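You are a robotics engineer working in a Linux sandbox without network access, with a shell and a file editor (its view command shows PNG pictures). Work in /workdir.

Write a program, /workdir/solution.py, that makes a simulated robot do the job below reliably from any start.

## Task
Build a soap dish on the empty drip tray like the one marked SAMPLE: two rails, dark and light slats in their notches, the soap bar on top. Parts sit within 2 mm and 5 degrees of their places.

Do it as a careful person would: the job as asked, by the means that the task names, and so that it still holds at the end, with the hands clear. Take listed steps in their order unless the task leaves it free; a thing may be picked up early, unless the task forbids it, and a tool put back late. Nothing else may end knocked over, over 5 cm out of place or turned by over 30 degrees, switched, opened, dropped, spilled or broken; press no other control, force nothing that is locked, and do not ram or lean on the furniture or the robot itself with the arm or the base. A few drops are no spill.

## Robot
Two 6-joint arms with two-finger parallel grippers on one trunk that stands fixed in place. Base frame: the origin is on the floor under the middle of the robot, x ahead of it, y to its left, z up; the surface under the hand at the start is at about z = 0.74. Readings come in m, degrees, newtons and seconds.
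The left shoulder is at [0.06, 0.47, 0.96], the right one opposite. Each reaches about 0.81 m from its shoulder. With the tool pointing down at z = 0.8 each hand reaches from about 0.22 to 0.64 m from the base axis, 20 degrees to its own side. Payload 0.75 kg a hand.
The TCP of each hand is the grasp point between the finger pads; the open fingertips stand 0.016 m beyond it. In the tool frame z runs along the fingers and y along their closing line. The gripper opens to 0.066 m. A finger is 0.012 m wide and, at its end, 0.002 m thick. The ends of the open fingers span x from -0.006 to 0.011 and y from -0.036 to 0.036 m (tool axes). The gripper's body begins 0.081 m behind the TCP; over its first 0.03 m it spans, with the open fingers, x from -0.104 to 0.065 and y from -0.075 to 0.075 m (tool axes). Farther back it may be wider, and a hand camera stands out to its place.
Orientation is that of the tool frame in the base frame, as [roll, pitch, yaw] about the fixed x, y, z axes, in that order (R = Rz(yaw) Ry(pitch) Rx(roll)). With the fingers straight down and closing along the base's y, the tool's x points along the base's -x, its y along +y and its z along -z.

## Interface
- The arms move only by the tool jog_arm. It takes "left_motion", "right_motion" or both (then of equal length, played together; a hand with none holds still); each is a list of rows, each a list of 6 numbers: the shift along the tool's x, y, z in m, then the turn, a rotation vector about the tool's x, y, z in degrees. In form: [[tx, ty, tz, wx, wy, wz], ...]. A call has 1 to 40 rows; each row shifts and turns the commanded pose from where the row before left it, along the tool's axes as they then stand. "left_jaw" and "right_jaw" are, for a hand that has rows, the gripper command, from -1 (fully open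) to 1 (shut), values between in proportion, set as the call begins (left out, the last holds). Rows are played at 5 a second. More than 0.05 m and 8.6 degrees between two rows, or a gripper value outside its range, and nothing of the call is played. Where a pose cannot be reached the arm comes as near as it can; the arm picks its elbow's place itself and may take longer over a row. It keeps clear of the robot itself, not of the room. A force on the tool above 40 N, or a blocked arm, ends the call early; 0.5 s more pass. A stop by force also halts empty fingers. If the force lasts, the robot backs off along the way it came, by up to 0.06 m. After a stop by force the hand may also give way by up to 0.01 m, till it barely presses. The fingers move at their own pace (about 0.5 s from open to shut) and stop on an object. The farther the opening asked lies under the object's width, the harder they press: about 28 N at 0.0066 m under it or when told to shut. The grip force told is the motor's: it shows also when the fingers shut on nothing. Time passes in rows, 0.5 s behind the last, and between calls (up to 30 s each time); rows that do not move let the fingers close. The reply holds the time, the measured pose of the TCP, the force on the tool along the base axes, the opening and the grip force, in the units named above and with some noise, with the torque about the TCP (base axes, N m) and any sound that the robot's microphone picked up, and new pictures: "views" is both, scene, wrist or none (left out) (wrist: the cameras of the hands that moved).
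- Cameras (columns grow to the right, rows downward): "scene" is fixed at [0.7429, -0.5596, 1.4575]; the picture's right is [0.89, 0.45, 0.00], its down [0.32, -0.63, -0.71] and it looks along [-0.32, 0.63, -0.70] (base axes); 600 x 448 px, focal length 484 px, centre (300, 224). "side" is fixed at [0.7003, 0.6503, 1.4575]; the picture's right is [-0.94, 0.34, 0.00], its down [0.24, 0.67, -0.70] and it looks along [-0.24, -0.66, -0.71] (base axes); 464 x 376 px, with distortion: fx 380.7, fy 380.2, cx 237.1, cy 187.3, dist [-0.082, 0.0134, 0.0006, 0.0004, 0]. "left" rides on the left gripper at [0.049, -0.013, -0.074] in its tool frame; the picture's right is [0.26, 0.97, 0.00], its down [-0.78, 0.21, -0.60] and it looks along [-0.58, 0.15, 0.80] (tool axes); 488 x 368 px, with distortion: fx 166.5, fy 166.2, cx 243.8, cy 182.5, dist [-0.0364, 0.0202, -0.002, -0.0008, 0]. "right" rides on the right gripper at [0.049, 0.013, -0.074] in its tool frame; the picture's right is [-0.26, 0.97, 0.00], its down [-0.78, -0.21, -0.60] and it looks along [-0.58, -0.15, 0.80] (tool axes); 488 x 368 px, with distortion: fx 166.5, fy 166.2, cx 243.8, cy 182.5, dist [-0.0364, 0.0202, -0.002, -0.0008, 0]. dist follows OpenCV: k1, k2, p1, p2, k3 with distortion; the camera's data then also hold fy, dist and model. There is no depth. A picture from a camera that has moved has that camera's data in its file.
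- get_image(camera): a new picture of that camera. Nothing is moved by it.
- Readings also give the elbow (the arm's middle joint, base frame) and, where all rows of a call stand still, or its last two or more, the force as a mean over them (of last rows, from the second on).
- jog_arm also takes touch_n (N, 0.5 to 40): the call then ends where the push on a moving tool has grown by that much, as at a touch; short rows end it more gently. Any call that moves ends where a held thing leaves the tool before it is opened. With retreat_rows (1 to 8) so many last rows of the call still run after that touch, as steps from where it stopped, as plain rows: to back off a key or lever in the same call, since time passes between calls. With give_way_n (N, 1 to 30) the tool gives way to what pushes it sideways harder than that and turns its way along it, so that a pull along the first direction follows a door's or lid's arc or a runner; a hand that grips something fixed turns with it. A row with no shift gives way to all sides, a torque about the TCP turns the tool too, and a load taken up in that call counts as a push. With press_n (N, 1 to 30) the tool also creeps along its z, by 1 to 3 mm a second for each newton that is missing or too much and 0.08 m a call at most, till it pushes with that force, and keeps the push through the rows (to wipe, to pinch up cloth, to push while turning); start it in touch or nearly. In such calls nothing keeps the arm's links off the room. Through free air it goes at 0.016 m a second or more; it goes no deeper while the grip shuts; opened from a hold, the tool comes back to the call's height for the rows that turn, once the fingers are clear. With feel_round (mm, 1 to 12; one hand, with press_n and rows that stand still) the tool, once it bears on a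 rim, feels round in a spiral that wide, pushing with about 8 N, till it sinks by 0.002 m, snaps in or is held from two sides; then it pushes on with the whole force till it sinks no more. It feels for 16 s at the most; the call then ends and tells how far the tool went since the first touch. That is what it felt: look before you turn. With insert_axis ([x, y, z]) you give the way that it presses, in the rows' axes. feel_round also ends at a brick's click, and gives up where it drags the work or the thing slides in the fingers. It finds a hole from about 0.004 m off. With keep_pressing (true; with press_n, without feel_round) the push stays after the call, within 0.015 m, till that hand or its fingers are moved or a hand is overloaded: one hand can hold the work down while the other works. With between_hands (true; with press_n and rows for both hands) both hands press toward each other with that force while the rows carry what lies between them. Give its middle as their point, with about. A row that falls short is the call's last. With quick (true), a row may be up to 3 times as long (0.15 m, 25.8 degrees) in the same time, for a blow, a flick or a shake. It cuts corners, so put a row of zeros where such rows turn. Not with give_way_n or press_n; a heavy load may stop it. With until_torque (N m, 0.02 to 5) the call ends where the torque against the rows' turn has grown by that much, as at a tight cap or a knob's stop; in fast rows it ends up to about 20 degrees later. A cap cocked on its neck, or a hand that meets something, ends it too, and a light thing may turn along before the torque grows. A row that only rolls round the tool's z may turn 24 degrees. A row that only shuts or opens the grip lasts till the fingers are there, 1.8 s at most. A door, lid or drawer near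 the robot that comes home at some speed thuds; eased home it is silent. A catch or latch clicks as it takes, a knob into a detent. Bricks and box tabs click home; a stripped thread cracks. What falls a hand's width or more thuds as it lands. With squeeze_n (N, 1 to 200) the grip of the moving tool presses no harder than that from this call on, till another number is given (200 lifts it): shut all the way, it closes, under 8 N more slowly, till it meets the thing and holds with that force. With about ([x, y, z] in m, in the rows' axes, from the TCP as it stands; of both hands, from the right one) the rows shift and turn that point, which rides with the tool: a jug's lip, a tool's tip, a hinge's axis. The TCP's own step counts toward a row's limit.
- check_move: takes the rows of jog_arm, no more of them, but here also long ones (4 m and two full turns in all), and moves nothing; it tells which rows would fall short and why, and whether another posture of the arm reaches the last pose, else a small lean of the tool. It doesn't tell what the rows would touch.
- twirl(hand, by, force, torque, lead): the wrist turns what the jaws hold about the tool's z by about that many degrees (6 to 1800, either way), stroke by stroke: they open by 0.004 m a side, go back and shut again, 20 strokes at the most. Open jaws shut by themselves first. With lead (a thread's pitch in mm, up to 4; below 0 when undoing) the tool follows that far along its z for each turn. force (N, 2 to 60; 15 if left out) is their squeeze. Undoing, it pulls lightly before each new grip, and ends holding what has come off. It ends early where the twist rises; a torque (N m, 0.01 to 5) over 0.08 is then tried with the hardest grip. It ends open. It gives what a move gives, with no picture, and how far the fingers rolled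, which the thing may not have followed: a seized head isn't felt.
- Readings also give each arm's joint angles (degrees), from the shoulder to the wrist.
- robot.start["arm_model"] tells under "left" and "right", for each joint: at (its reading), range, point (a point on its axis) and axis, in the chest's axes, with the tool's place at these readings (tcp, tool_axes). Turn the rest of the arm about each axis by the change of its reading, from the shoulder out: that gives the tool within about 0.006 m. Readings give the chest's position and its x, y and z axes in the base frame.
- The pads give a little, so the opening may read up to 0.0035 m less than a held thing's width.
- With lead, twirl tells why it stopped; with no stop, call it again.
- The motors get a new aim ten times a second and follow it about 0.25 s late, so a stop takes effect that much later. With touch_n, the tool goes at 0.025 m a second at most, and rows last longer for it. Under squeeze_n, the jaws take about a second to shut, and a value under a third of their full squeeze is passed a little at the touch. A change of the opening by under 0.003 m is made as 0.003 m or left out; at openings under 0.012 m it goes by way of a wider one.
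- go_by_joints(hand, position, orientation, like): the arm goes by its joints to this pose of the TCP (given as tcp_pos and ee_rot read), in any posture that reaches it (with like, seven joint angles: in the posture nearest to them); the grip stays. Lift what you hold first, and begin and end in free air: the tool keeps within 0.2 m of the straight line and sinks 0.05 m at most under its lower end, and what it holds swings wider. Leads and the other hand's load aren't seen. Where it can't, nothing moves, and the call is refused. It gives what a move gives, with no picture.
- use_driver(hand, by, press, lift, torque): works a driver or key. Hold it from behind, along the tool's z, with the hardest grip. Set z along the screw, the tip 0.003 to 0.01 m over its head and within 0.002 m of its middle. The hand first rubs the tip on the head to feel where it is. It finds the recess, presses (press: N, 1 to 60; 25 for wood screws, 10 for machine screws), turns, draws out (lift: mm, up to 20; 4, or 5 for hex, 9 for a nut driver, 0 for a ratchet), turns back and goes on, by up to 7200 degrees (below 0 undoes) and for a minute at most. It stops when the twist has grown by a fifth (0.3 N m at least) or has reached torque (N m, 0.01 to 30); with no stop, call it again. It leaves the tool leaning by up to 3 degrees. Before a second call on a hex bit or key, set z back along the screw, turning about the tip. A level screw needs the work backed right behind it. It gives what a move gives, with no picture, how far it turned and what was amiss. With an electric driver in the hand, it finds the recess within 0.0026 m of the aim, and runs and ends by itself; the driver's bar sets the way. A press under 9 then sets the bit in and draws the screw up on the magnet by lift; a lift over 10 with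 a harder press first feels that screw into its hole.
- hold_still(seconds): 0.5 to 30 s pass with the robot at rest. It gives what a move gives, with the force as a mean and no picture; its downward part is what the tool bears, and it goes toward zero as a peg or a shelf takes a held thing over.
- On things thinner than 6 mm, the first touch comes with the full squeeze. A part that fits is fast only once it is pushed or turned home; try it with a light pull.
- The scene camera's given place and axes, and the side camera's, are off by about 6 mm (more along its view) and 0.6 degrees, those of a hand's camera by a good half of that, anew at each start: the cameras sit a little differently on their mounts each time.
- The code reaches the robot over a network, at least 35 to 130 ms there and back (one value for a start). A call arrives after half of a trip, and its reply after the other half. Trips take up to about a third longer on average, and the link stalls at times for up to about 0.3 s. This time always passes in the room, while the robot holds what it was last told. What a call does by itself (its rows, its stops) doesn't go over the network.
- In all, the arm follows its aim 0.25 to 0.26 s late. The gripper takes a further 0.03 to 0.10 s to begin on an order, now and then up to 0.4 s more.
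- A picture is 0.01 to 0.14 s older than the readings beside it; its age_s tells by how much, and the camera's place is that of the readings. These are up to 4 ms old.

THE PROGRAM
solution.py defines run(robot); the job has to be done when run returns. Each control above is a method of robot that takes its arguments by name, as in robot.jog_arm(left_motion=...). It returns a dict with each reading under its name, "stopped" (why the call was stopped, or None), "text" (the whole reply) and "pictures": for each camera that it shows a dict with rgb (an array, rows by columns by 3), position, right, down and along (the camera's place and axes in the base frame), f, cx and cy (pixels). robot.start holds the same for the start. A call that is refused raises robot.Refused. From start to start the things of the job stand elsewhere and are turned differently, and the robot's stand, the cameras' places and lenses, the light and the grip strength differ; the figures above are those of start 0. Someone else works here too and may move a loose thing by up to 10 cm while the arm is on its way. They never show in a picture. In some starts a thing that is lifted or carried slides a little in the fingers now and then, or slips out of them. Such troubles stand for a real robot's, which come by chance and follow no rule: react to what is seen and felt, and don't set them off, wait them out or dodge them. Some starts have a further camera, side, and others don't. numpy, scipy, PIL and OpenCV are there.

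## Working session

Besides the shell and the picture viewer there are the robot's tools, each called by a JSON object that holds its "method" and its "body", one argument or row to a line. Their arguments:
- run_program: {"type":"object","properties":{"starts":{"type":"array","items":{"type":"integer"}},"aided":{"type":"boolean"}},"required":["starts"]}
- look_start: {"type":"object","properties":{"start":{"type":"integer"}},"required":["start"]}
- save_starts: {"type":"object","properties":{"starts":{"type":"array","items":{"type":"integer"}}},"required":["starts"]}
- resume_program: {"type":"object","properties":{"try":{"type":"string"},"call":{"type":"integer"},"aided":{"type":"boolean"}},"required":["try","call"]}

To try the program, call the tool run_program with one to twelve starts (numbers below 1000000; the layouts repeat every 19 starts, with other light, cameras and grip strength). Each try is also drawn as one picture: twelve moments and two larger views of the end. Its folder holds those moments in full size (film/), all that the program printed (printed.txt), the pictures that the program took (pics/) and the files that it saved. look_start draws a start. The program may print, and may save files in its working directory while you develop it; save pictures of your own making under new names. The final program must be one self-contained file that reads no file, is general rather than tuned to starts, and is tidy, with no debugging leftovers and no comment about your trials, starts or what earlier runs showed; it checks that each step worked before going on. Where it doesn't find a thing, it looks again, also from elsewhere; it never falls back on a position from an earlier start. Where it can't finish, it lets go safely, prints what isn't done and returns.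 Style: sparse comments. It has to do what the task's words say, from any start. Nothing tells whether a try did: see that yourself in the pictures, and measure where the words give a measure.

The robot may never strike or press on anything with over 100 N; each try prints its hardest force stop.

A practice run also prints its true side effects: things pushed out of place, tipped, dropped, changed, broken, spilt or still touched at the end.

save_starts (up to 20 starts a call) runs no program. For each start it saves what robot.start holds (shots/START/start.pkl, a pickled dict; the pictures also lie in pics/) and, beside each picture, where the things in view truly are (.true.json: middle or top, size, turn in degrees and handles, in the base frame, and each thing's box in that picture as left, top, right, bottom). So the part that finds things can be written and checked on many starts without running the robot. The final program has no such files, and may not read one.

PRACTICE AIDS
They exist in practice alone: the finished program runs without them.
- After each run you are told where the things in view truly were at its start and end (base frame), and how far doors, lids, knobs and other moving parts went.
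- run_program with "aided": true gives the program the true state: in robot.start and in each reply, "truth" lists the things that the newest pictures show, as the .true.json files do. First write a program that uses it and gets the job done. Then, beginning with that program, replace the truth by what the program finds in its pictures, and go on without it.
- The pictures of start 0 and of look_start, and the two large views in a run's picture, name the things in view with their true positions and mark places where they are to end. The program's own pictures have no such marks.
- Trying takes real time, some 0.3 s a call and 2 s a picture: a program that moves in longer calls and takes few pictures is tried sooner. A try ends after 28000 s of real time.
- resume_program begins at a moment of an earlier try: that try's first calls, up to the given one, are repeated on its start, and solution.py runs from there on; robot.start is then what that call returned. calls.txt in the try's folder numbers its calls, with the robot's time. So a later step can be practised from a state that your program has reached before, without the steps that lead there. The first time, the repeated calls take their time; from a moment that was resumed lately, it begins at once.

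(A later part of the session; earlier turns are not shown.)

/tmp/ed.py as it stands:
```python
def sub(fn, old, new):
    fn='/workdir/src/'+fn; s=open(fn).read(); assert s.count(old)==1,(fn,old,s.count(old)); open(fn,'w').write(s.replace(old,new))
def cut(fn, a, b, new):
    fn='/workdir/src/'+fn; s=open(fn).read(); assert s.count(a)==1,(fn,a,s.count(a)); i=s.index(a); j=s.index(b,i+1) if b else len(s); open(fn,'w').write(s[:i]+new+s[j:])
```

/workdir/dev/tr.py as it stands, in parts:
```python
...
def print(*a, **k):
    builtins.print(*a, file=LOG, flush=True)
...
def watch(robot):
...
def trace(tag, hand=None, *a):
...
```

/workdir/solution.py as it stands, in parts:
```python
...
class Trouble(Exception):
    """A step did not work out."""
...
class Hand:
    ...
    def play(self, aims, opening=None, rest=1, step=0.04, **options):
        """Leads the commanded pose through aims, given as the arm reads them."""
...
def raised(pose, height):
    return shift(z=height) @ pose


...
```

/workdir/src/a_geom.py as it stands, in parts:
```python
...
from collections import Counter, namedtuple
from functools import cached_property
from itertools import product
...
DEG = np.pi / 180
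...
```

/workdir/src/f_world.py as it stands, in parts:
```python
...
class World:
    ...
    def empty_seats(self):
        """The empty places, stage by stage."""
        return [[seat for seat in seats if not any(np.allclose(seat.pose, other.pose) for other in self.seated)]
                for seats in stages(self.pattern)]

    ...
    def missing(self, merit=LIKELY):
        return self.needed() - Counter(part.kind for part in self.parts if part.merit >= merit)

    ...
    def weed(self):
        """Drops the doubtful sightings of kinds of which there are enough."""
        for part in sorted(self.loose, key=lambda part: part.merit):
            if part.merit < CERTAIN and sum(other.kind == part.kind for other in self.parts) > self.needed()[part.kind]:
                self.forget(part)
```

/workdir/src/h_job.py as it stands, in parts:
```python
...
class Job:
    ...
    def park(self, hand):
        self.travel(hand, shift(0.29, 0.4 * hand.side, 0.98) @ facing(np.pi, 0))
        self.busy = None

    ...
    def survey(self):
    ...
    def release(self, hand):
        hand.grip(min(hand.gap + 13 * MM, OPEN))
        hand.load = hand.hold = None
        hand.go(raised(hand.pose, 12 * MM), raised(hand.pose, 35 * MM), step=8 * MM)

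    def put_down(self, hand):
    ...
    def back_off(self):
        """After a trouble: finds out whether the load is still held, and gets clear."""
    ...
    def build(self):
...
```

```bash
cd /workdir; cat src/f_world.py src/g_plan.py
```

```text
# ---------------------------------------------------------------- what is known of the table

TABLE_TOP = Box(np.array([1.0, 1.0, 0.1]), shift(z=TABLE - 0.1))
SAMPLE_BOXES = [Box(np.array([85, 85, 16]) * MM, shift(z=-24 * MM)), Box(np.array([80, 54, 20]) * MM, shift(z=10 * MM)),
                Box(SOAP.half, DISH[-1].pose)]
BOTTLE = np.array([25, 25, 50]) * MM
# The merits of a sighting that rule a part out, that do for a part which is missing, and that do by themselves.
GONE, LIKELY, CERTAIN = 0.1, 0.42, 0.66
NEARBY = spread(4, 4, 0.02, 0.02, 0.02, 2)


class Part:
    """`pose` is that of the part's outline with z up; within it the part is rolled over by `quarters`."""

    def __init__(self, merit, kind, pose):
        self.merit, self.kind, self.shape = merit, kind, SHAPES[kind]
        self.seat, self.moves, self.misses = None, 0, 0
        self.lay(pose)

    def lay(self, pose):
        quarters = round(roll_of(pose) / (np.pi / 2))
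        self.pose, self.quarters = pose @ turn("x", -quarters * np.pi / 2), quarters % (2 if self.shape is SOAP else 4)

    def face(self, like):
        if self.pose[:3, 0] @ like[:3, 0] < 0:
            self.pose, self.quarters = self.pose @ turn("z", np.pi), -self.quarters % 4

    @property
    def model(self):
        return alone(self.kind, self.quarters)

    @property
    def body(self):
        return placed(self.model, self.pose)[0]

    @property
    def half(self):
        return self.shape.half[[0, 2, 1]] if self.quarters % 2 else self.shape.half

    @property
    def box(self):
        return Box(self.half, self.pose)

    @property
    def skeleton(self):
        return cloud(lattice(self.half, (2, 2, 2)) / MM, 12)

    @property
    def on_table(self):
        return abs(self.pose[2, 3] - self.half[2] - TABLE) < 1 * MM and self.pose[2, 2] > 0.999

    @property
    def opening(self):
        return min(2 * self.half[1] + (16 * MM if self.on_table else 10 * MM), OPEN)


def apart(a, b):
    return np.linalg.norm(a[:2, 3] - b[:2, 3])


def overlap(a, b):
    return clearance(lattice(a.half * (0.7, 0.5, 0.5), (20, 3, 2)), [a.pose], [b.box]) < 8 * MM


class World:
    def __init__(self, hands):
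        self.hands = hands
        self.tray = self.sample = None
        self.parts, self.bottles, self.ghosts = [], [], []
        self.tones = [[] for _ in range(5)]
        self.setbacks, self.dice = 0, np.random.default_rng(0)

    def whim(self):
        """A random cost, so that a move that keeps failing gives way to others."""
        return self.dice.uniform(0, min(max(self.setbacks - 1, 0), 3))

    @property
    def seated(self):
        return [part.seat for part in self.parts if part.seat]

    @property
    def loose(self):
        return [part for part in self.parts if not part.seat]

    @property
    def pattern(self):
        """The kinds of the sample's slats; None while one of them is in doubt."""
        tones = [np.median(values) + 0.22 if len(values) > 5 else 0 for values in self.tones]
        return ["dark" if tone < 0 else "light" for tone in tones] if min(map(abs, tones)) > 0.12 else None

    def empty_seats(self):
        """The empty places, stage by stage."""
        return [[seat for seat in seats if not any(np.allclose(seat.pose, other.pose) for other in self.seated)]
                for seats in stages(self.pattern)]

    def open_seats(self):
        return next(filter(None, self.empty_seats()), [])

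    def exposed(self):
        """The seated parts on which no other rests."""
        seated = [part for part in self.parts if part.seat]
        return [part for part in seated if not any(other.pose[2, 3] > part.pose[2, 3] + 4 * MM and clearance(
            other.skeleton, [other.pose], [part.box]) < 4 * MM for other in seated)]

    def needed(self):
        return Counter(seat.kind for seats in stages(self.pattern) for seat in seats)

    def missing(self, merit=LIKELY):
        return self.needed() - Counter(part.kind for part in self.parts if part.merit >= merit)

    def forget(self, part):
        self.parts = [other for other in self.parts if other is not part]

    def fixtures(self):
        boxes = [] if self.tray is None else [Box(SHAPES[kind].half, pose) for kind, pose in placed(EMPTY_TRAY, self.tray)]
        boxes += [Box(half, self.sample.pose @ at) for half, at in SAMPLE_BOXES] if self.sample else []
        return boxes + [Box(BOTTLE, bottle.pose) for bottle in self.bottles]

    def boxes(self, without=None):
        """All that the hands keep clear of; the table beyond the bottles counts as taken."""
        drift = shift(*np.mean([hand.error[6:9] for hand in self.hands], axis=0))
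        beyond = [Box(np.array([0.05, 0.1, 0.05]), shift(y=0.11 * np.sign(b.pose[1, 3])) @ b.pose) for b in self.bottles]
        return [*(Box(half, drift @ pose) for half, pose in STAND), *self.fixtures(), *beyond,
                *(part.box for part in self.parts if part is not without)]

    def around(self, part):
        """The bodies that may hide the part or lie behind it."""
        bodies = placed(EMPTY_TRAY, self.tray) + [other.body for other in self.parts if other is not part]
        return [body for body in bodies if apart(body.pose, part.pose) < 0.16]

    def note_overview(self, view):
        """Takes the tray's place from the first view that shows it, and sets later views right by it."""
        fit = find_tray(view)
        if fit and fit.agree > 0.6:
            self.tray = fit.pose if self.tray is None else self.tray
            view.pose = self.tray @ inv(nearer_end(fit.pose, self.tray)) @ view.pose
        sample = find_sample(view)
        if sample and sample.merit > (self.sample.merit if self.sample else 0.3):
            self.sample = sample
        self.note_bottles(view)

    def read_sample(self, view):
        fit = fit_tray(view, DISH, self.sample.pose, spread(7, 7, 1, 0.5, 0.5, 4))
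        trace("sample", None, view, fit)
        if fit.agree > 0.5:
            self.sample = self.sample._replace(pose=nearer_end(fit.pose, self.tray))
            self.tones = [old + new for old, new in zip(self.tones, slat_tones(view, self.sample.pose))]

    def note_bottles(self, view):
        for bottle in find_bottles(view):
            if all(apart(bottle.pose, other.pose) > 0.04 for other in self.bottles):
                self.bottles.append(bottle)

    def note_parts(self, view, postures=(0,)):
        """Brings the loose parts up to date; of two sightings at one spot the clearer one stays."""
        for half, pose in self.fixtures():
            view.block(apply(inv(view.pose) @ pose, lattice(half, (2, 2, 2))), 1)
        for part in self.loose:
            if apart(part.pose, view.pose) < 0.25 and view.shows(view.project(apply(part.pose, part.skeleton))).mean() > 0.9:
                if part.on_table and sight(view, part.kind, part.body.pose, NEARBY, self.around(part), tries=200).merit < GONE:
                    self.forget(part)
        region = (np.linalg.norm(GRID - view.pose[:2, 3], axis=2) < 0.33) & (GRID[..., 0] > 0.22)
        for part in (Part(*sighting) for sighting in find_parts(view, region, postures)):
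            rivals = [other for other in self.loose if overlap(part, other)]
            least = CERTAIN if any(apart(part.pose, ghost) < 0.03 for ghost in self.ghosts) else LIKELY
            if part.merit > max([least, *(other.merit for other in rivals)]):
                part.moves = max([0, *(other.moves for other in rivals)])
                self.parts = [other for other in self.parts if other not in rivals] + [part]

    def weed(self):
        """Drops the doubtful sightings of kinds of which there are enough."""
        for part in sorted(self.loose, key=lambda part: part.merit):
            if part.merit < CERTAIN and sum(other.kind == part.kind for other in self.parts) > self.needed()[part.kind]:
                self.forget(part)


# ---------------------------------------------------------------- choosing the next move

# How far under a part's top the fingertips go.
DEPTH = {RAIL: 6.5 * MM, SLAT: 7 * MM, SOAP: 13 * MM}
# Where along a part the fingers may hold it to set it in, with what each place costs.
HOLDS = {RAIL: {-10.5 * MM: 0, -36.5 * MM: 2.5}, SLAT: {2 * MM: 0, -5 * MM: 0.8, -12 * MM: 2.5}, SOAP: {0 * MM: 0, -12 * MM: 1}}
# Where the one hand holds a toppled part, and where the other takes it over.
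HANDOVER = {RAIL: (-36.5 * MM, -36.5 * MM), SLAT: (-12 * MM, -32 * MM), SOAP: (-22 * MM, -22 * MM)}
LEANS = np.array([42, 38, 33, 27]) * DEG
PICK_ROLLS = np.array([0, 5, -5, 10, -10, 15, 20, 24, 28, 32, 36]) * DEG

Setting = namedtuple("Setting", "cost hand along lean goal roll seat")
Move = namedtuple("Move", "cost hand part start hold setting")


def inward(hand, pose):
    """The sign of the roll that tips a part's top toward the hand's shoulder."""
    return -np.sign(apply(inv(pose), shoulder(hand.side))[1])


def within_reach(hand, pose):
    away = (pose[:3, 3] - shoulder(hand.side)) * [1, 1, 0]
    return all(reachable(hand.joints(shift(*step) @ pose)) for step in (unit(away) * 4 * MM, (0, 0, 0.04)))


def room(world, tool, part):
    """What is left between the opened hand and everything but the part, on its way down to this pose."""
    poses, boxes = (tool, raised(tool, 12 * MM), raised(tool, 30 * MM)), world.boxes(part)
    return min(clearance(both_fingers(FINGER, part.opening), poses, boxes), clearance(PALM, poses, [TABLE_TOP, *boxes]) - 6 * MM)


def best_pick(world, hand, part, pose, along, lean):
    """The cheapest grasp at that place and lean, from either end of the part; None if there is none."""
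    found = []
    for start in ends(levelled(pose)):
        for roll in PICK_ROLLS * inward(hand, start):
            lowest = 1.8 * MM + 5 * MM * np.sin(lean) + part.opening / 2 * abs(np.sin(roll)) - part.half[2]
            hold = grasp(along, max(part.half[2] - DEPTH[part.shape], lowest), lean, roll)
            if within_reach(hand, start @ hold):
                left = room(world, start @ hold, part)
                if left > (3 * MM if part.on_table else 0):
                    cost = (roll / (11 * DEG)) ** 2 * part.half[1] / min(part.half[1:]) + max(8 - left / MM, 0) * 0.4
                    found.append(Move(cost, hand, part, start, hold, None))
                    break
    return min(found, key=lambda move: move.cost, default=None)


def all_settings(world, kind):
    """All the ways to hold a part over an empty place, each with the least roll that brings it within reach."""
    shape, found = SHAPES[kind], []
    seats = [seat for seats in world.empty_seats() for seat in seats if seat.kind == kind]
    boxes = [box for box in world.boxes() if apart(box.pose, world.tray) > 0.07]
    points = hand_points(min(2 * shape.half[1] + 10 * MM, OPEN))
    for hand, seat, (along, penalty), lean in product(world.hands, seats, HOLDS[shape].items(), LEANS):
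        hold = grasp(along, shape.half[2] - DEPTH[shape], lean)
        for roll, goal in product(np.arange(0.1 if shape is SOAP else 10, 30, 1.5) * DEG, ends(world.tray @ seat.pose)):
            tool = goal @ tipped(shape, roll * inward(hand, goal)) @ hold
            if within_reach(hand, tool) and clearance(points, [tool], boxes) > 4 * MM:
                cost = max(roll / DEG - 10, 0) * 0.5 + penalty + 3 * abs(lean - 38 * DEG) + world.whim()
                found.append(Setting(cost, hand, along, lean, goal, roll * inward(hand, goal), seat))
                break
    return sorted(found, key=lambda setting: setting.cost)


def direct_moves(world, settings, part, pose):
    picks = {}
    for setting in settings:
        key = setting.hand, setting.along, setting.lean
        if key not in picks:
            picks[key] = best_pick(world, setting.hand, part, pose, setting.along, setting.lean)
        if picks[key]:
            yield picks[key]._replace(cost=setting.cost + picks[key].cost, setting=setting)


def resting_place(world, settings, hand, part, hold):
    """A free spot on which the hand can lay the part, with the cost of taking it on from there."""
    spots = [on_table(x, y, yaw, part.half[2]) for x in np.arange(0.3, 0.53, 0.032)
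             for y in np.arange(-0.256, 0.26, 0.032) for yaw in np.array([-60, -30, 0, 30, 60]) * DEG]
    points, boxes, best = part.skeleton, world.boxes(part), (np.inf, None)
    for spot in sorted(spots, key=lambda spot: apart(spot, part.pose)):
        for goal in ends(spot):
            if within_reach(hand, goal @ hold) and clearance(points, [spot], boxes) > 25 * MM and room(world, goal @ hold, part) > 8 * MM:
                cost = min((move.cost for move in direct_moves(world, settings[:4], part, goal)), default=30)
                best = min(best, (cost, goal), key=lambda place: place[0])
                if part.quarters or not settings or cost < settings[0].cost + 1:
                    return best
    return best


def side_move(world, settings, part):
    """Takes a part up to turn it over, or to lay it where it is easier to take on."""
    end = part.half[0] - 12 * MM
    places = HANDOVER[part.shape][:1] if part.quarters and part.on_table else (end / 2, 0, -end / 2, -end)
    moves = []
    for hand, along, lean in product(world.hands, places, np.array([0, 12, 24, 33, 42]) * DEG):
        move = best_pick(world, hand, part, part.pose, along, lean)
        if move:
            moves.append(move._replace(cost=move.cost + 2 * abs(lean - 33 * DEG) + 10 * abs(along + 5 * MM) + world.whim()))
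    best = None
    for move in sorted(moves, key=lambda move: move.cost)[:4]:
        cost, spot = resting_place(world, settings, move.hand, part, squared(move.hold))
        if spot is not None and (not best or move.cost + cost + 2.5 + 3 * part.moves < best.cost):
            best = move._replace(cost=move.cost + cost + 2.5 + 3 * part.moves)
            if part.quarters or not settings or cost < settings[0].cost + 1:
                break
    return best


def choose(world, busy):
    """Parts that lie askew on the tray or on others come first, then those for the open places."""
    kinds = {seat.kind for seat in world.open_seats()}
    strays = sorted((part for part in world.loose if not part.on_table), key=lambda part: -part.pose[2, 3])
    parts = strays[:1] or [part for part in world.loose if part.kind in kinds]
    settings = {kind: all_settings(world, kind) for kind in {part.kind for part in parts}}
    moves = [move for part in parts if part.kind in kinds and not part.quarters and len(strays) < 2
             for move in direct_moves(world, settings[part.kind], part, part.pose)]
    least = min((options[0].cost for options in settings.values() if options), default=0)
    if min((move.cost for move in moves), default=np.inf) > least + 2.5:
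        moves += filter(None, (side_move(world, settings[part.kind], part) for part in parts))
    if not moves:
        raise Trouble(f"no {' or '.join(settings)} part can be reached")
    return min(moves, key=lambda move: move.cost + 0.3 * (move.hand is not busy))


def meeting(world, giver, taker, part):
    """Where the giver holds a toppled part out, the quarter turn by which it changes hands, and the taker's grasp."""
    best = -np.inf, None
    for quarter, x, z, yaw, roll, lean in product([k for k in (1, -1) if (k - part.quarters) % 4 != 2], (0.32, 0.37, 0.42, 0.47),
                                                  (0.13, 0.18), (70, 90, 110), (30, 45, 60), (30, 42)):
        place = on_table(x, 0, -giver.side * yaw * DEG, z) @ turn("x", -quarter * roll * DEG)
        hold = grasp(HANDOVER[part.shape][1], part.half[1] - DEPTH[part.shape], lean * DEG)
        tools = place @ giver.hold, place @ turn("x", quarter * np.pi / 2) @ turn("z", np.pi) @ hold
        joints = [hand.joints(tool @ shift(z=back)) for hand, tool in zip((giver, taker), tools) for back in (0, -0.05)]
        margin = np.minimum(joints - Q_MIN, Q_MAX - joints).min()
        if margin > best[0] and clearance(hand_points(OPEN), tools, [TABLE_TOP, *world.boxes(part)]) > 25 * MM:
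            best = margin, (place, quarter, hold)
    if best[0] < 0:
        raise Trouble("the hands have no place to meet")
    return best[1]


def viewpoint(world, hand, target, bearing=0.0, spin=0.0, distance=0.115, lean=30 * DEG):
    """A pose from which the hand's camera has the target in the clear half of its picture."""
    points, boxes = hand_points(OPEN), [TABLE_TOP, *world.boxes()]
    for aside, further, more in product(np.array([0, 20, -20]) * DEG, (0, 0.04, 0.09), np.array([0, 6, -6, 12, -15, 18, -25]) * DEG):
        way = np.arctan2(*(target - shoulder(hand.side))[1::-1]) + (bearing + aside) * hand.side
        pose = shift(*target) @ facing(way, lean + more) @ turn("z", spin * hand.side) @ shift(-0.022, 0, -distance - further)
        q = hand.joints(pose)
        if reachable(q) and q[1] < 62 * DEG and clearance(points, [pose], boxes) > 20 * MM:
            return pose
    return None
```

```bash
cd /workdir; cat src/h_job.py
```

```text
# ---------------------------------------------------------------- the job

LOOSE = spread(5, 5, 5, 4, 4, 4)
ON_TABLE = spread(1e3, 1e3, 0.5, 0.5, 0.3, 1e3)
IN_FINGERS = spread(2.5, 0.5, 2, 0.7, 4, 0.7)
SLID = spread(10, 0.5, 4, 0.7, 15, 0.7)
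RESTING = spread(4, 4, 0.3, 0.3, 0.3, 2)
SNUG = spread(1, 1, 1.5, 1.5, 1.5, 0.7)
ASKEW = spread(2, 2, 2.5, 10, 3, 1.5)
# How far (mm) the lower edge of a tipped part stands off its place when the part is midway in the gap.
MIDWAY = {RAIL: 0.5, SLAT: 1.2}
# How far (mm) a part that has dropped into its gap still stands above its place: at once, and after many strokes.
HOME = {RAIL: (2.3, 5.5), SLAT: (1.7, 2.6)}
# Ways to slide a part over its place: mm along it, mm across it, degrees round it.
STROKES = [[(0, -4, 0), (0, -1, 0)], [(3, -1, 0)], [(-3, -1, 0)], [(0, 3, 0), (0, -4, 0), (0, -1, 0)], [(4.5, -1, 0)], [(-4.5, -1, 0)],
           [(0, 0, 2), (0, 0, -2), (0, 0, 0)]]
# Spots to look at, from the tray: ahead, toward the hand's side, and the bearing to look from.
SWEEP = [(0.09, 0.16, 15), (-0.02, 0.16, 20), (-0.13, 0.16, 20), (-0.24, 0.14, 25)]
WIDER = [(-0.3, 0.02, 0), (-0.15, 0.0, -20), (-0.3, 0.27, 0), (-0.12, 0.29, -15), (0.07, 0.28, -10), (0.1, 0.05, -10)]


def in_place(part, off):
    if part.shape is SOAP:
        return np.hypot(*off[:2]) < (1.2 + 0.2 * part.misses) * MM and abs(off[2]) < 2 * MM and abs(off[3:]).max() < 3 * DEG
    return bool((abs(off) < spread(2.5, 2.5, 2.3, 9, 2.2, 3)).all())


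class Job:
    def __init__(self, robot):
        self.robot = robot
        self.hands = [Hand(robot, name) for name in SIDE]
        self.world = World(self.hands)
        self.busy = self.lost = None
        self.upset = self.disturbed = False
        self.postures = (0,)

    # ------------------------------------------------------------ moving

    def travel(self, hand, goal, opening=None):
        if self.busy not in (None, hand):
            self.park(self.busy)
        self.busy = hand
        points = hand_points(max(hand.gap, opening or 0))
        if hand.load:
            points = np.concatenate([points, apply(inv(hand.hold), hand.load.skeleton)])
        hand.follow(route(hand, goal, points, [TABLE_TOP, *self.world.boxes(hand.load)]), opening, rest=2)

    def park(self, hand):
        self.travel(hand, shift(0.29, 0.4 * hand.side, 0.98) @ facing(np.pi, 0))
        self.busy = None

    def looks(self, hand, shots):
        """Views of targets, each given as for `viewpoint`; those that the hand cannot get to are left out."""
        for shot in shots:
            pose = viewpoint(self.world, hand, *shot)
            if pose is not None:
                self.travel(hand, pose, OPEN)
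                yield hand.look()

    # ------------------------------------------------------------ looking

    def overviews(self):
        """Views of the whole table: the first ones, new ones with the arms out of the way, then the hands' own."""
        fixed = [name for name in self.robot.start["pictures"] if name not in SIDE]
        yield [View(self.robot.start["pictures"][name]) for name in fixed]
        for hand in self.hands:
            self.park(hand)
        yield [View(self.robot.get_image(camera=name)["pictures"][name]) for name in fixed]
        for hand, x in product(self.hands, (0.55, 0.7)):
            yield self.looks(hand, [(np.array([x, 0.03 * hand.side, TABLE]), 0, 0, 0.28, 44 * DEG)])

    def survey(self):
        world = self.world
        for views in self.overviews():
            for view in views:
                world.note_overview(view)
            if world.tray is not None and world.sample:
                break
        else:
            raise Trouble("the empty tray and the sample cannot both be found")
        trace("world")
        self.park(self.hands[1])
        for hand in self.hands:
            self.calibrate(hand)
            for bearing in (-10, 20, -35):
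                if not world.pattern:
                    for view in self.looks(hand, [(world.sample.pose[:3, 3], bearing * DEG, 0, 0.15, 44 * DEG)]):
                        world.read_sample(view)
            for view in self.sweep(hand, SWEEP):
                trace("sweep", hand, view)
                world.note_bottles(view)
                world.note_parts(view)
        trace("world")
        if not world.pattern:
            raise Trouble("the sample's slats cannot be told apart")

    def sweep(self, hand, spots):
        x, y = self.world.tray[:2, 3]
        return self.looks(hand, [(np.array([x + ahead, y + aside * hand.side, TABLE]), bearing * DEG, 0, 0.19, 44 * DEG)
                                 for ahead, aside, bearing in spots])

    def lookouts(self):
        """Views for finding a part again: where it was lost, then the whole table."""
        hands = sorted(self.hands, key=lambda hand: hand is not self.busy)
        if self.lost is not None:
            spot, self.lost = np.r_[self.lost[:2, 3], TABLE], None
            yield from self.looks(hands[0], [(spot, bearing * DEG, 0, 0.17, 40 * DEG) for bearing in (20, -35)])
        for spots, hand in product((SWEEP, WIDER), hands):
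            yield from self.sweep(hand, spots)

    def search(self):
        for view in self.lookouts():
            trace("sweep", None, view)
            self.world.note_parts(view, self.postures)
            if not self.world.missing(CERTAIN):
                break
        trace("world")
        if self.world.missing():
            self.postures = range(4)
            raise Trouble(f"a {' and a '.join(self.world.missing())} part cannot be found")

    def see_tray(self, hand, view, rough=None):
        """Corrects the arm's readings and the view's pose by the tray and what is fitted into it."""
        world = self.world
        fitted = [seat for seat in world.seated if seat.kind != "soap"]
        others = [part.body for part in world.parts if not part.seat or part.shape is SOAP]
        if rough is None:
            fit = align(view, EMPTY_TRAY + fitted, world.tray, spread(2, 2, 2, 0.7, 0.7, 0.7), others)
        else:
            fit = fit_tray(view, EMPTY_TRAY + fitted, world.tray, rough, others, inv(world.tray) @ view.pose)
        trace("see", hand, view)
        if fit.agree > 0.65:
            hand.learn(view, fit, world.tray, spread(0.2, 0.2, 0.2, 0.12, 0.12, 0.12))
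            view.pose = world.tray @ inv(fit.pose) @ view.pose
        trace("tray", hand, view, fit)
        return fit.agree > 0.65

    def calibrate(self, hand):
        good, middle = 0, self.world.tray[:3, 3]
        for view in self.looks(hand, [(middle, bearing * DEG, spin * DEG, 0.13)
                                      for bearing, spin in ((-15, 0), (-45, 35), (40, -15), (-25, 30), (20, 20), (0, -20))]):
            if not good:
                view.blocked[:] = 0
                hand.mount, agree = find_mount(view, hand.mount, hand.gap)
                trace("mount", hand, agree, hand.gap, hand.mount[:3, 3] / MM)
                hand.place(view)
            good += self.see_tray(hand, view, spread(6, 6, 4, 2, 2, 2) if good else spread(12, 12, 6, 3.5, 3.5, 3.5))
            if good == 3:
                break

    def see_part(self, hand, part, sigma):
        """Measures a part from just above; one that lies on the table also tells the hand its height and tilt."""
        view, flat, others = hand.look(), part.on_table, self.world.around(part)
        if not flat and apart(part.pose, self.world.tray) < 0.08:
            self.see_tray(hand, view)
            hand.place(view)
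        fit = locate(view, part.model, part.pose, sigma if flat else np.maximum(sigma, ASKEW), others)
        trace("held", hand, view, fit, part)
        if fit.agree < 0.4:
            if not any(other.load for other in self.hands):
                self.lose(part, part.pose)
            raise Trouble(f"the {part.kind} part is not where it was seen")
        part.pose, part.merit = fit.pose, max(part.merit, CERTAIN)
        if flat:
            fit = align(view, part.model, fit.pose, LOOSE, others, reach=2)
            pose = hand.learn(view, fit, on_table(*fit.pose[:2, 3], heading(fit.pose), part.half[2]), ON_TABLE) @ fit.pose
            part.pose = on_table(*pose[:2, 3], heading(pose), part.half[2])

    def see_held(self, hand, tray=False):
        """Measures how the load sits in the fingers; they fix all but its slide and its pitch."""
        view, part = hand.look(), hand.load
        part.pose = hand.pose @ inv(hand.hold)
        if tray:
            self.see_tray(hand, view)
        tool, pivot, others = view.pose @ inv(hand.mount), shift(*apply(hand.hold, TIP)), self.world.around(part)
        guess = tool @ inv(squared(hand.hold))
        fit = align(view, part.model, guess, IN_FINGERS, others, pivot, reach=8)
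        if fit.agree < 0.65:
            if not hand.holds():
                raise Trouble(f"the {part.kind} part has left the fingers")
            slid = locate(view, part.model, guess, SLID, others, pivot, 2500)
            fit = slid if slid.agree > fit.agree + 0.1 else fit
        trace("held", hand, view, fit, part)
        hand.hold = inv(fit.pose if fit.agree > 0.35 else guess) @ tool
        part.pose = hand.pose @ inv(hand.hold)

    def check_seat(self, views, part, fresh):
        """A part that the views show out of its place counts as loose again."""
        place, others = part.pose, self.world.around(part)
        fit = fit_views(views, part.model, place, RESTING if part.shape is SOAP else SNUG, others)
        trace("seat", self.busy, views[-1], fit, part)
        if fit.agree < (0.8 if fresh and part.shape is not SOAP else 0.55):
            rivals = [fit_views(views, part.model, raised(place, 2 * MM) @ turn("x", roll * DEG), ASKEW, others, 900) for roll in (-22, 0, 22)]
            fit = max([fit._replace(agree=fit.agree + (0.12 if fresh else 0.2)), *rivals], key=lambda fit: fit.agree)
            trace("seat", self.busy, views[-1], fit, part)
        if fit.agree < 0.4 or not in_place(part, log(inv(place) @ fit.pose)):
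            part.pose, part.seat, part.misses = fit.pose, None, part.misses + 1
            print("UNSEATED", part.kind)

    def inspect(self, hand, fresh=None):
        views, middle = [], raised(self.world.tray, 10 * MM)[:3, 3]
        for view in self.looks(hand, [(middle, bearing * DEG, 0, 0.085) for bearing in (-40, 35)]):
            self.see_tray(hand, view)
            views.append(view)
        for part in self.world.exposed():
            self.check_seat(views, part, part is fresh)
        self.disturbed = False

    # ------------------------------------------------------------ handling

    def close_on(self, hand, part, hold, stance):
        """Steers the fingers round a part by their camera and shuts them; `stance` gives the pose to go by."""
        self.travel(hand, stance(part.pose) @ shift(z=40 * MM) @ hold, part.opening)
        self.see_part(hand, part, spread(7, 4, 2, 0.7, 0.7, 3) if part.on_table else LOOSE)
        hand.settle(stance(part.pose) @ shift(z=15 * MM) @ hold, (3, 2, 3), step=8 * MM)
        self.see_part(hand, part, spread(2, 2, 1.5, 0.5, 0.5, 1))
        hand.settle(stance(part.pose) @ hold, (1.8, 1.8, 1.2))
        trace("down", hand, part.pose @ hold)
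        hand.grip(0)
        trace("shut", hand, part.pose @ hold)
        if abs(hand.gap + 1 * MM - 2 * part.half[1]) > 3 * MM:
            hand.grip(max(part.opening, min(hand.gap + 8 * MM, OPEN)))
            if not any(other.load for other in self.hands):
                self.lose(part, part.pose, fallen=True)
            raise Trouble(f"the fingers missed the {part.kind} part")
        hand.load, hand.hold = part, inv(stance(part.pose)) @ hand.pose

    def pick(self, move):
        hand, part = move.hand, move.part
        part.face(move.start)
        part.moves += 1
        self.disturbed |= not part.on_table
        self.close_on(hand, part, move.hold, levelled)
        hand.go(raised(hand.pose, 30 * MM), step=10 * MM)
        self.see_held(hand)

    def release(self, hand):
        hand.grip(min(hand.gap + 13 * MM, OPEN))
        hand.load = hand.hold = None
        hand.go(raised(hand.pose, 12 * MM), raised(hand.pose, 35 * MM), step=8 * MM)

    def put_down(self, hand):
        part = hand.load
        _, goal = resting_place(self.world, all_settings(self.world, part.kind), hand, part, hand.hold)
        if goal is None:
            raise Trouble(f"there is no room for the {part.kind} part")
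        trace("stage", hand, goal)
        self.travel(hand, raised(goal, 25 * MM) @ hand.hold)
        self.see_held(hand)
        hand.settle(raised(goal, 6 * MM) @ hand.hold, (4, 4, 2), step=8 * MM)
        hand.go(raised(goal, -2.5 * MM) @ hand.hold)
        part.pose = on_table(*(hand.pose @ inv(hand.hold))[:2, 3], heading(goal), part.half[2])
        hand.ease()
        self.release(hand)

    def hand_over(self, giver):
        """The other hand takes a toppled part from the side, which turns it by a quarter."""
        part, taker = giver.load, next(hand for hand in self.hands if hand is not giver)
        place, quarter, hold = meeting(self.world, giver, taker, part)
        trace("meeting", giver, place[:3, 3] / MM, heading(place) / DEG, roll_of(place) / DEG)
        self.travel(giver, place @ giver.hold)
        self.see_held(giver)
        giver.ease()
        self.busy, quarters = taker, part.quarters
        part.pose = part.pose @ turn("x", quarter * np.pi / 2) @ turn("z", np.pi)
        part.quarters = (quarter - quarters) % 4
        try:
            self.close_on(taker, part, hold, lambda pose: pose)
        except Trouble:
            part.quarters = quarters
            raise
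        giver.grip(min(giver.gap + 20 * MM, OPEN))
        giver.load, self.busy = None, giver
        giver.go(giver.pose @ shift(z=-50 * MM), step=10 * MM)
        self.park(giver)
        self.see_held(taker)
        return taker

    def offset(self, setting, x, y, z, yaw=0.0):
        """The tool's pose with its load that far (mm, degrees) from the place; y leads away from the lower edge."""
        shape, sign = SHAPES[setting.seat.kind], np.sign(setting.roll)
        lead = SOAP.half[2] * np.sin(abs(setting.roll)) * 1.1 if shape is SOAP else MIDWAY[shape] * MM
        return (setting.goal @ shift(x * MM, (y * MM + lead) * sign, z * MM) @ turn("z", yaw * DEG * sign)
                @ tipped(shape, setting.roll) @ setting.hand.hold)

    def offset_now(self, setting):
        tip = [apply(inv(setting.goal) @ tool, TIP) for tool in (setting.hand.pose, self.offset(setting, 0, 0, 0))]
        return (tip[0] - tip[1]) / MM * [1, np.sign(setting.roll), 1]

    def check_hold(self, setting):
        hand, shape = setting.hand, setting.hand.load.shape
        along, _, height = apply(hand.hold, TIP) - [setting.along, 0, shape.half[2] - DEPTH[shape]]
        pitch = np.arctan2(hand.hold[0, 2], -hand.hold[2, 2]) - setting.lean
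        if abs(along) > 5.5 * MM or not -4 * MM < height < 5 * MM or abs(pitch) > 9 * DEG:
            raise Trouble(f"the {hand.load.kind} part has slid in the fingers")

    def hover(self, setting, x, y, z):
        hand = setting.hand
        self.check_hold(setting)
        self.travel(hand, self.offset(setting, x, y, z + 18))
        self.see_held(hand, tray=True)
        self.check_hold(setting)
        self.disturbed = True
        hand.settle(self.offset(setting, x, y, z + 3), (2.5, 2.5, 2.5), step=6 * MM)
        self.see_held(hand, tray=True)
        hand.settle(self.offset(setting, x, y, z), (2, 1.5, 2))

    def slide_home(self, setting):
        """The part's lower edge is set down in the gap; pressed lightly, it slides to and fro till it drops."""
        hand = setting.hand
        hand.go(self.offset(setting, 0, 3, 5), step=2 * MM)
        trace("step", hand, self, setting)
        x, y, z = self.offset_now(setting)
        for count, stroke in enumerate(STROKES):
            hand.go(*(self.offset(setting, x, y, z - 4, yaw) for x, y, yaw in [(x, y, 0), *stroke]), step=1.5 * MM)
            trace("step", hand, self, setting)
            x, y, z = self.offset_now(setting)
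            if z < HOME[hand.load.shape][count >= 3] and abs(y) < 5:
                hand.go(self.offset(setting, x, y - 0.5, z - 3))
                trace("step", hand, self, setting)
                return True
        return False

    def work_in(self, setting):
        hand = setting.hand
        for _ in range(3):
            self.hover(setting, 0, 3, 13)
            if self.slide_home(setting):
                hand.ease()
                return self.release(hand)
            hand.go(raised(hand.pose, 20 * MM))
        raise Trouble(f"the {hand.load.kind} part does not go into its place")

    def set_soap(self, setting):
        """The fingers first open just so far that the bar settles flat and midway between them."""
        hand = setting.hand
        self.hover(setting, 0, 0, 4)
        for allowed in np.arange(0.5, 1.3, 0.1):
            hand.settle(self.offset(setting, 0, 0, 1.5), (allowed - 0.1, allowed - 0.1, 1.2), tries=6)
            self.see_held(hand, tray=True)
            trace("step", hand, self, setting)
            x, y, z = self.offset_now(setting)
            if np.hypot(x, y) < allowed and z < 3:
                break
        hand.grip(hand.gap + 3.2 * MM)
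        trace("probe", hand, "loosened %.1f" % (hand.gap / MM), hand.load)
        self.release(hand)

    def carry_out(self, move):
        hand, part, setting = move.hand, move.part, move.setting
        trace("move", hand, move)
        turn_over = part.quarters and part.on_table
        self.pick(move)
        if not setting:
            return self.put_down(self.hand_over(hand) if turn_over else hand)
        (self.set_soap if part.shape is SOAP else self.work_in)(setting)
        part.pose, part.seat = setting.goal, setting.seat
        self.inspect(hand, part)
        if part.seat:
            self.world.setbacks = 0

    # ------------------------------------------------------------ the whole

    def lose(self, part, where, fallen=False):
        self.world.forget(part)
        self.world.ghosts.append(where)
        self.lost = where
        if fallen:
            self.postures = range(4)

    def back_off(self):
        """After a trouble: finds out whether the load is still held, and gets clear."""
        for hand in self.hands:
            if hand.load and not hand.holds():
                self.lose(hand.load, hand.pose, fallen=True)
                hand.load = None
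        hand = self.busy
        if hand and any(other.load and other is not hand for other in self.hands):
            hand.go(hand.pose @ shift(z=-40 * MM), opening=hand.gap + 5 * MM, step=10 * MM)
        elif hand and hand.pose[2, 3] < TABLE + 0.06:
            hand.go(raised(hand.pose, 25 * MM), step=8 * MM)
        self.upset = False

    def step(self):
        """Does what comes next; true once the dish is complete."""
        world = self.world
        world.weed()
        holder = next((hand for hand in self.hands if hand.load), None)
        if self.upset:
            self.back_off()
        elif holder:
            self.put_down(holder)
        elif world.missing():
            self.search()
        elif self.disturbed:
            self.inspect(self.busy or self.hands[0])
        elif world.open_seats():
            self.carry_out(choose(world, self.busy))
        else:
            return True
        return False

    def build(self):
        for _ in range(90):
            try:
                if self.step():
                    return
            except Trouble as trouble:
                print("TROUBLE", trouble)
                self.upset = True
                self.world.setbacks += 1
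                if self.world.setbacks > 8:
                    raise
            trace("state")
        raise Trouble("the parts do not stay in their places")
```

```bash
cd /workdir; cat > /tmp/e1.py <<'EOF'
import sys; sys.path.insert(0,'/tmp')
from ed import *
sub('f_world.py', 'self.sample.merit if self.sample else 0.3', 'self.sample.merit if self.sample else 0.2')
sub('g_plan.py', 'cost = max(roll / DEG - 10, 0) * 0.5 + penalty', 'cost = np.interp(roll / DEG, (10, 19, 30), (0, 4.5, 22)) + penalty')
sub('a_geom.py', 'from functools import', 'from contextlib import suppress\nfrom functools import')
sub('h_job.py', '''        if self.upset:
            self.back_off()
        elif holder:''', '''        if self.upset:
            self.back_off()
        elif not self.surveyed:
            self.survey()
        elif holder:''')
sub('h_job.py', '''        world.weed()
        holder''', '''        holder''')
sub('h_job.py', '''            raise Trouble("the sample's slats cannot be told apart")
''', '''            raise Trouble("the sample's slats cannot be told apart")
        world.weed()
        self.surveyed = True
''')
sub('h_job.py', '''                break
        trace("world")
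        if self.world.missing():''', '''                break
        self.world.weed()
        trace("world")
        if self.world.missing():''')
sub('h_job.py', 'self.upset = self.disturbed = False', 'self.surveyed = self.upset = self.disturbed = False')
cut('h_job.py', '        raise Trouble("the parts do not stay in their places")', None, '''        raise Trouble("the parts do not stay in their places")

    def withdraw(self):
        """Lays down what is still held and takes the hands away."""
        for hand in self.hands:
            for _ in range(2):
                with suppress(Trouble):
                    if hand.load:
                        self.back_off()
                    if hand.load:
                        self.put_down(hand)
            if hand.load:
                with suppress(Trouble):
                    hand.play([raised(hand.aim, -0.2)], touch_n=10)
                with suppress(Trouble):
                    self.release(hand)
        with suppress(Trouble):
            self.back_off()
            if self.busy:
                self.park(self.busy)

    def undone(self):
        if not self.world.pattern:
            return "the whole dish"
        left = Counter(seat.kind for seats in self.world.empty_seats() for seat in seats)
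        return ", ".join(f"{count} x {kind}" for kind, count in left.items()) or "the last check"


def run(robot):
    job = Job(robot)
    try:
        job.build()
        print("The soap dish is built.")
    except (Trouble, robot.Refused) as trouble:
        print(f"Stopped because {trouble}. Not done: {job.undone()}.")
    job.withdraw()
''')
EOF
python /tmp/e1.py
cat > dev/x4.py <<'EOF'


def run(robot):
    robot = watch(robot); PROBE[0] = False
    job = Job(robot); JOB.append(job)
    try:
        job.build()
    except Exception as e:
        import traceback; print('GAVE UP', traceback.format_exc()); builtins.print(repr(e)[:100])
    job.withdraw()
    builtins.print('seated', len(job.world.seated), 't', NOW[0])
EOF
dev/build.sh dev/tr.py dev/x4.py; cat dev/dg.sh; python -m pyflakes solution.py 2>&1 | head; ls runs | tail -8; df -h /workdir | tail -1
```

```text
#!/bin/bash
# digest: dg.sh run [pattern]
for r in /workdir/runs/$1_start*; do echo "== ${r##*/}"; grep -a "${2:-^MOVE\|STOP\|TROUBLE\|GAVE\|SOUND\|UNSEAT\|^stopped\|Error\|Trouble}" $r/log.txt | sed 's/change .*tip/tip/' | cut -c1-${3:-140}; done
python3.13: No module named pyflakes
023_start7
023_start8
024_start0
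024_start11
024_start12
024_start5
024_start8
024_start9
/dev/vda        252G  3.9G   78G   5% /
```

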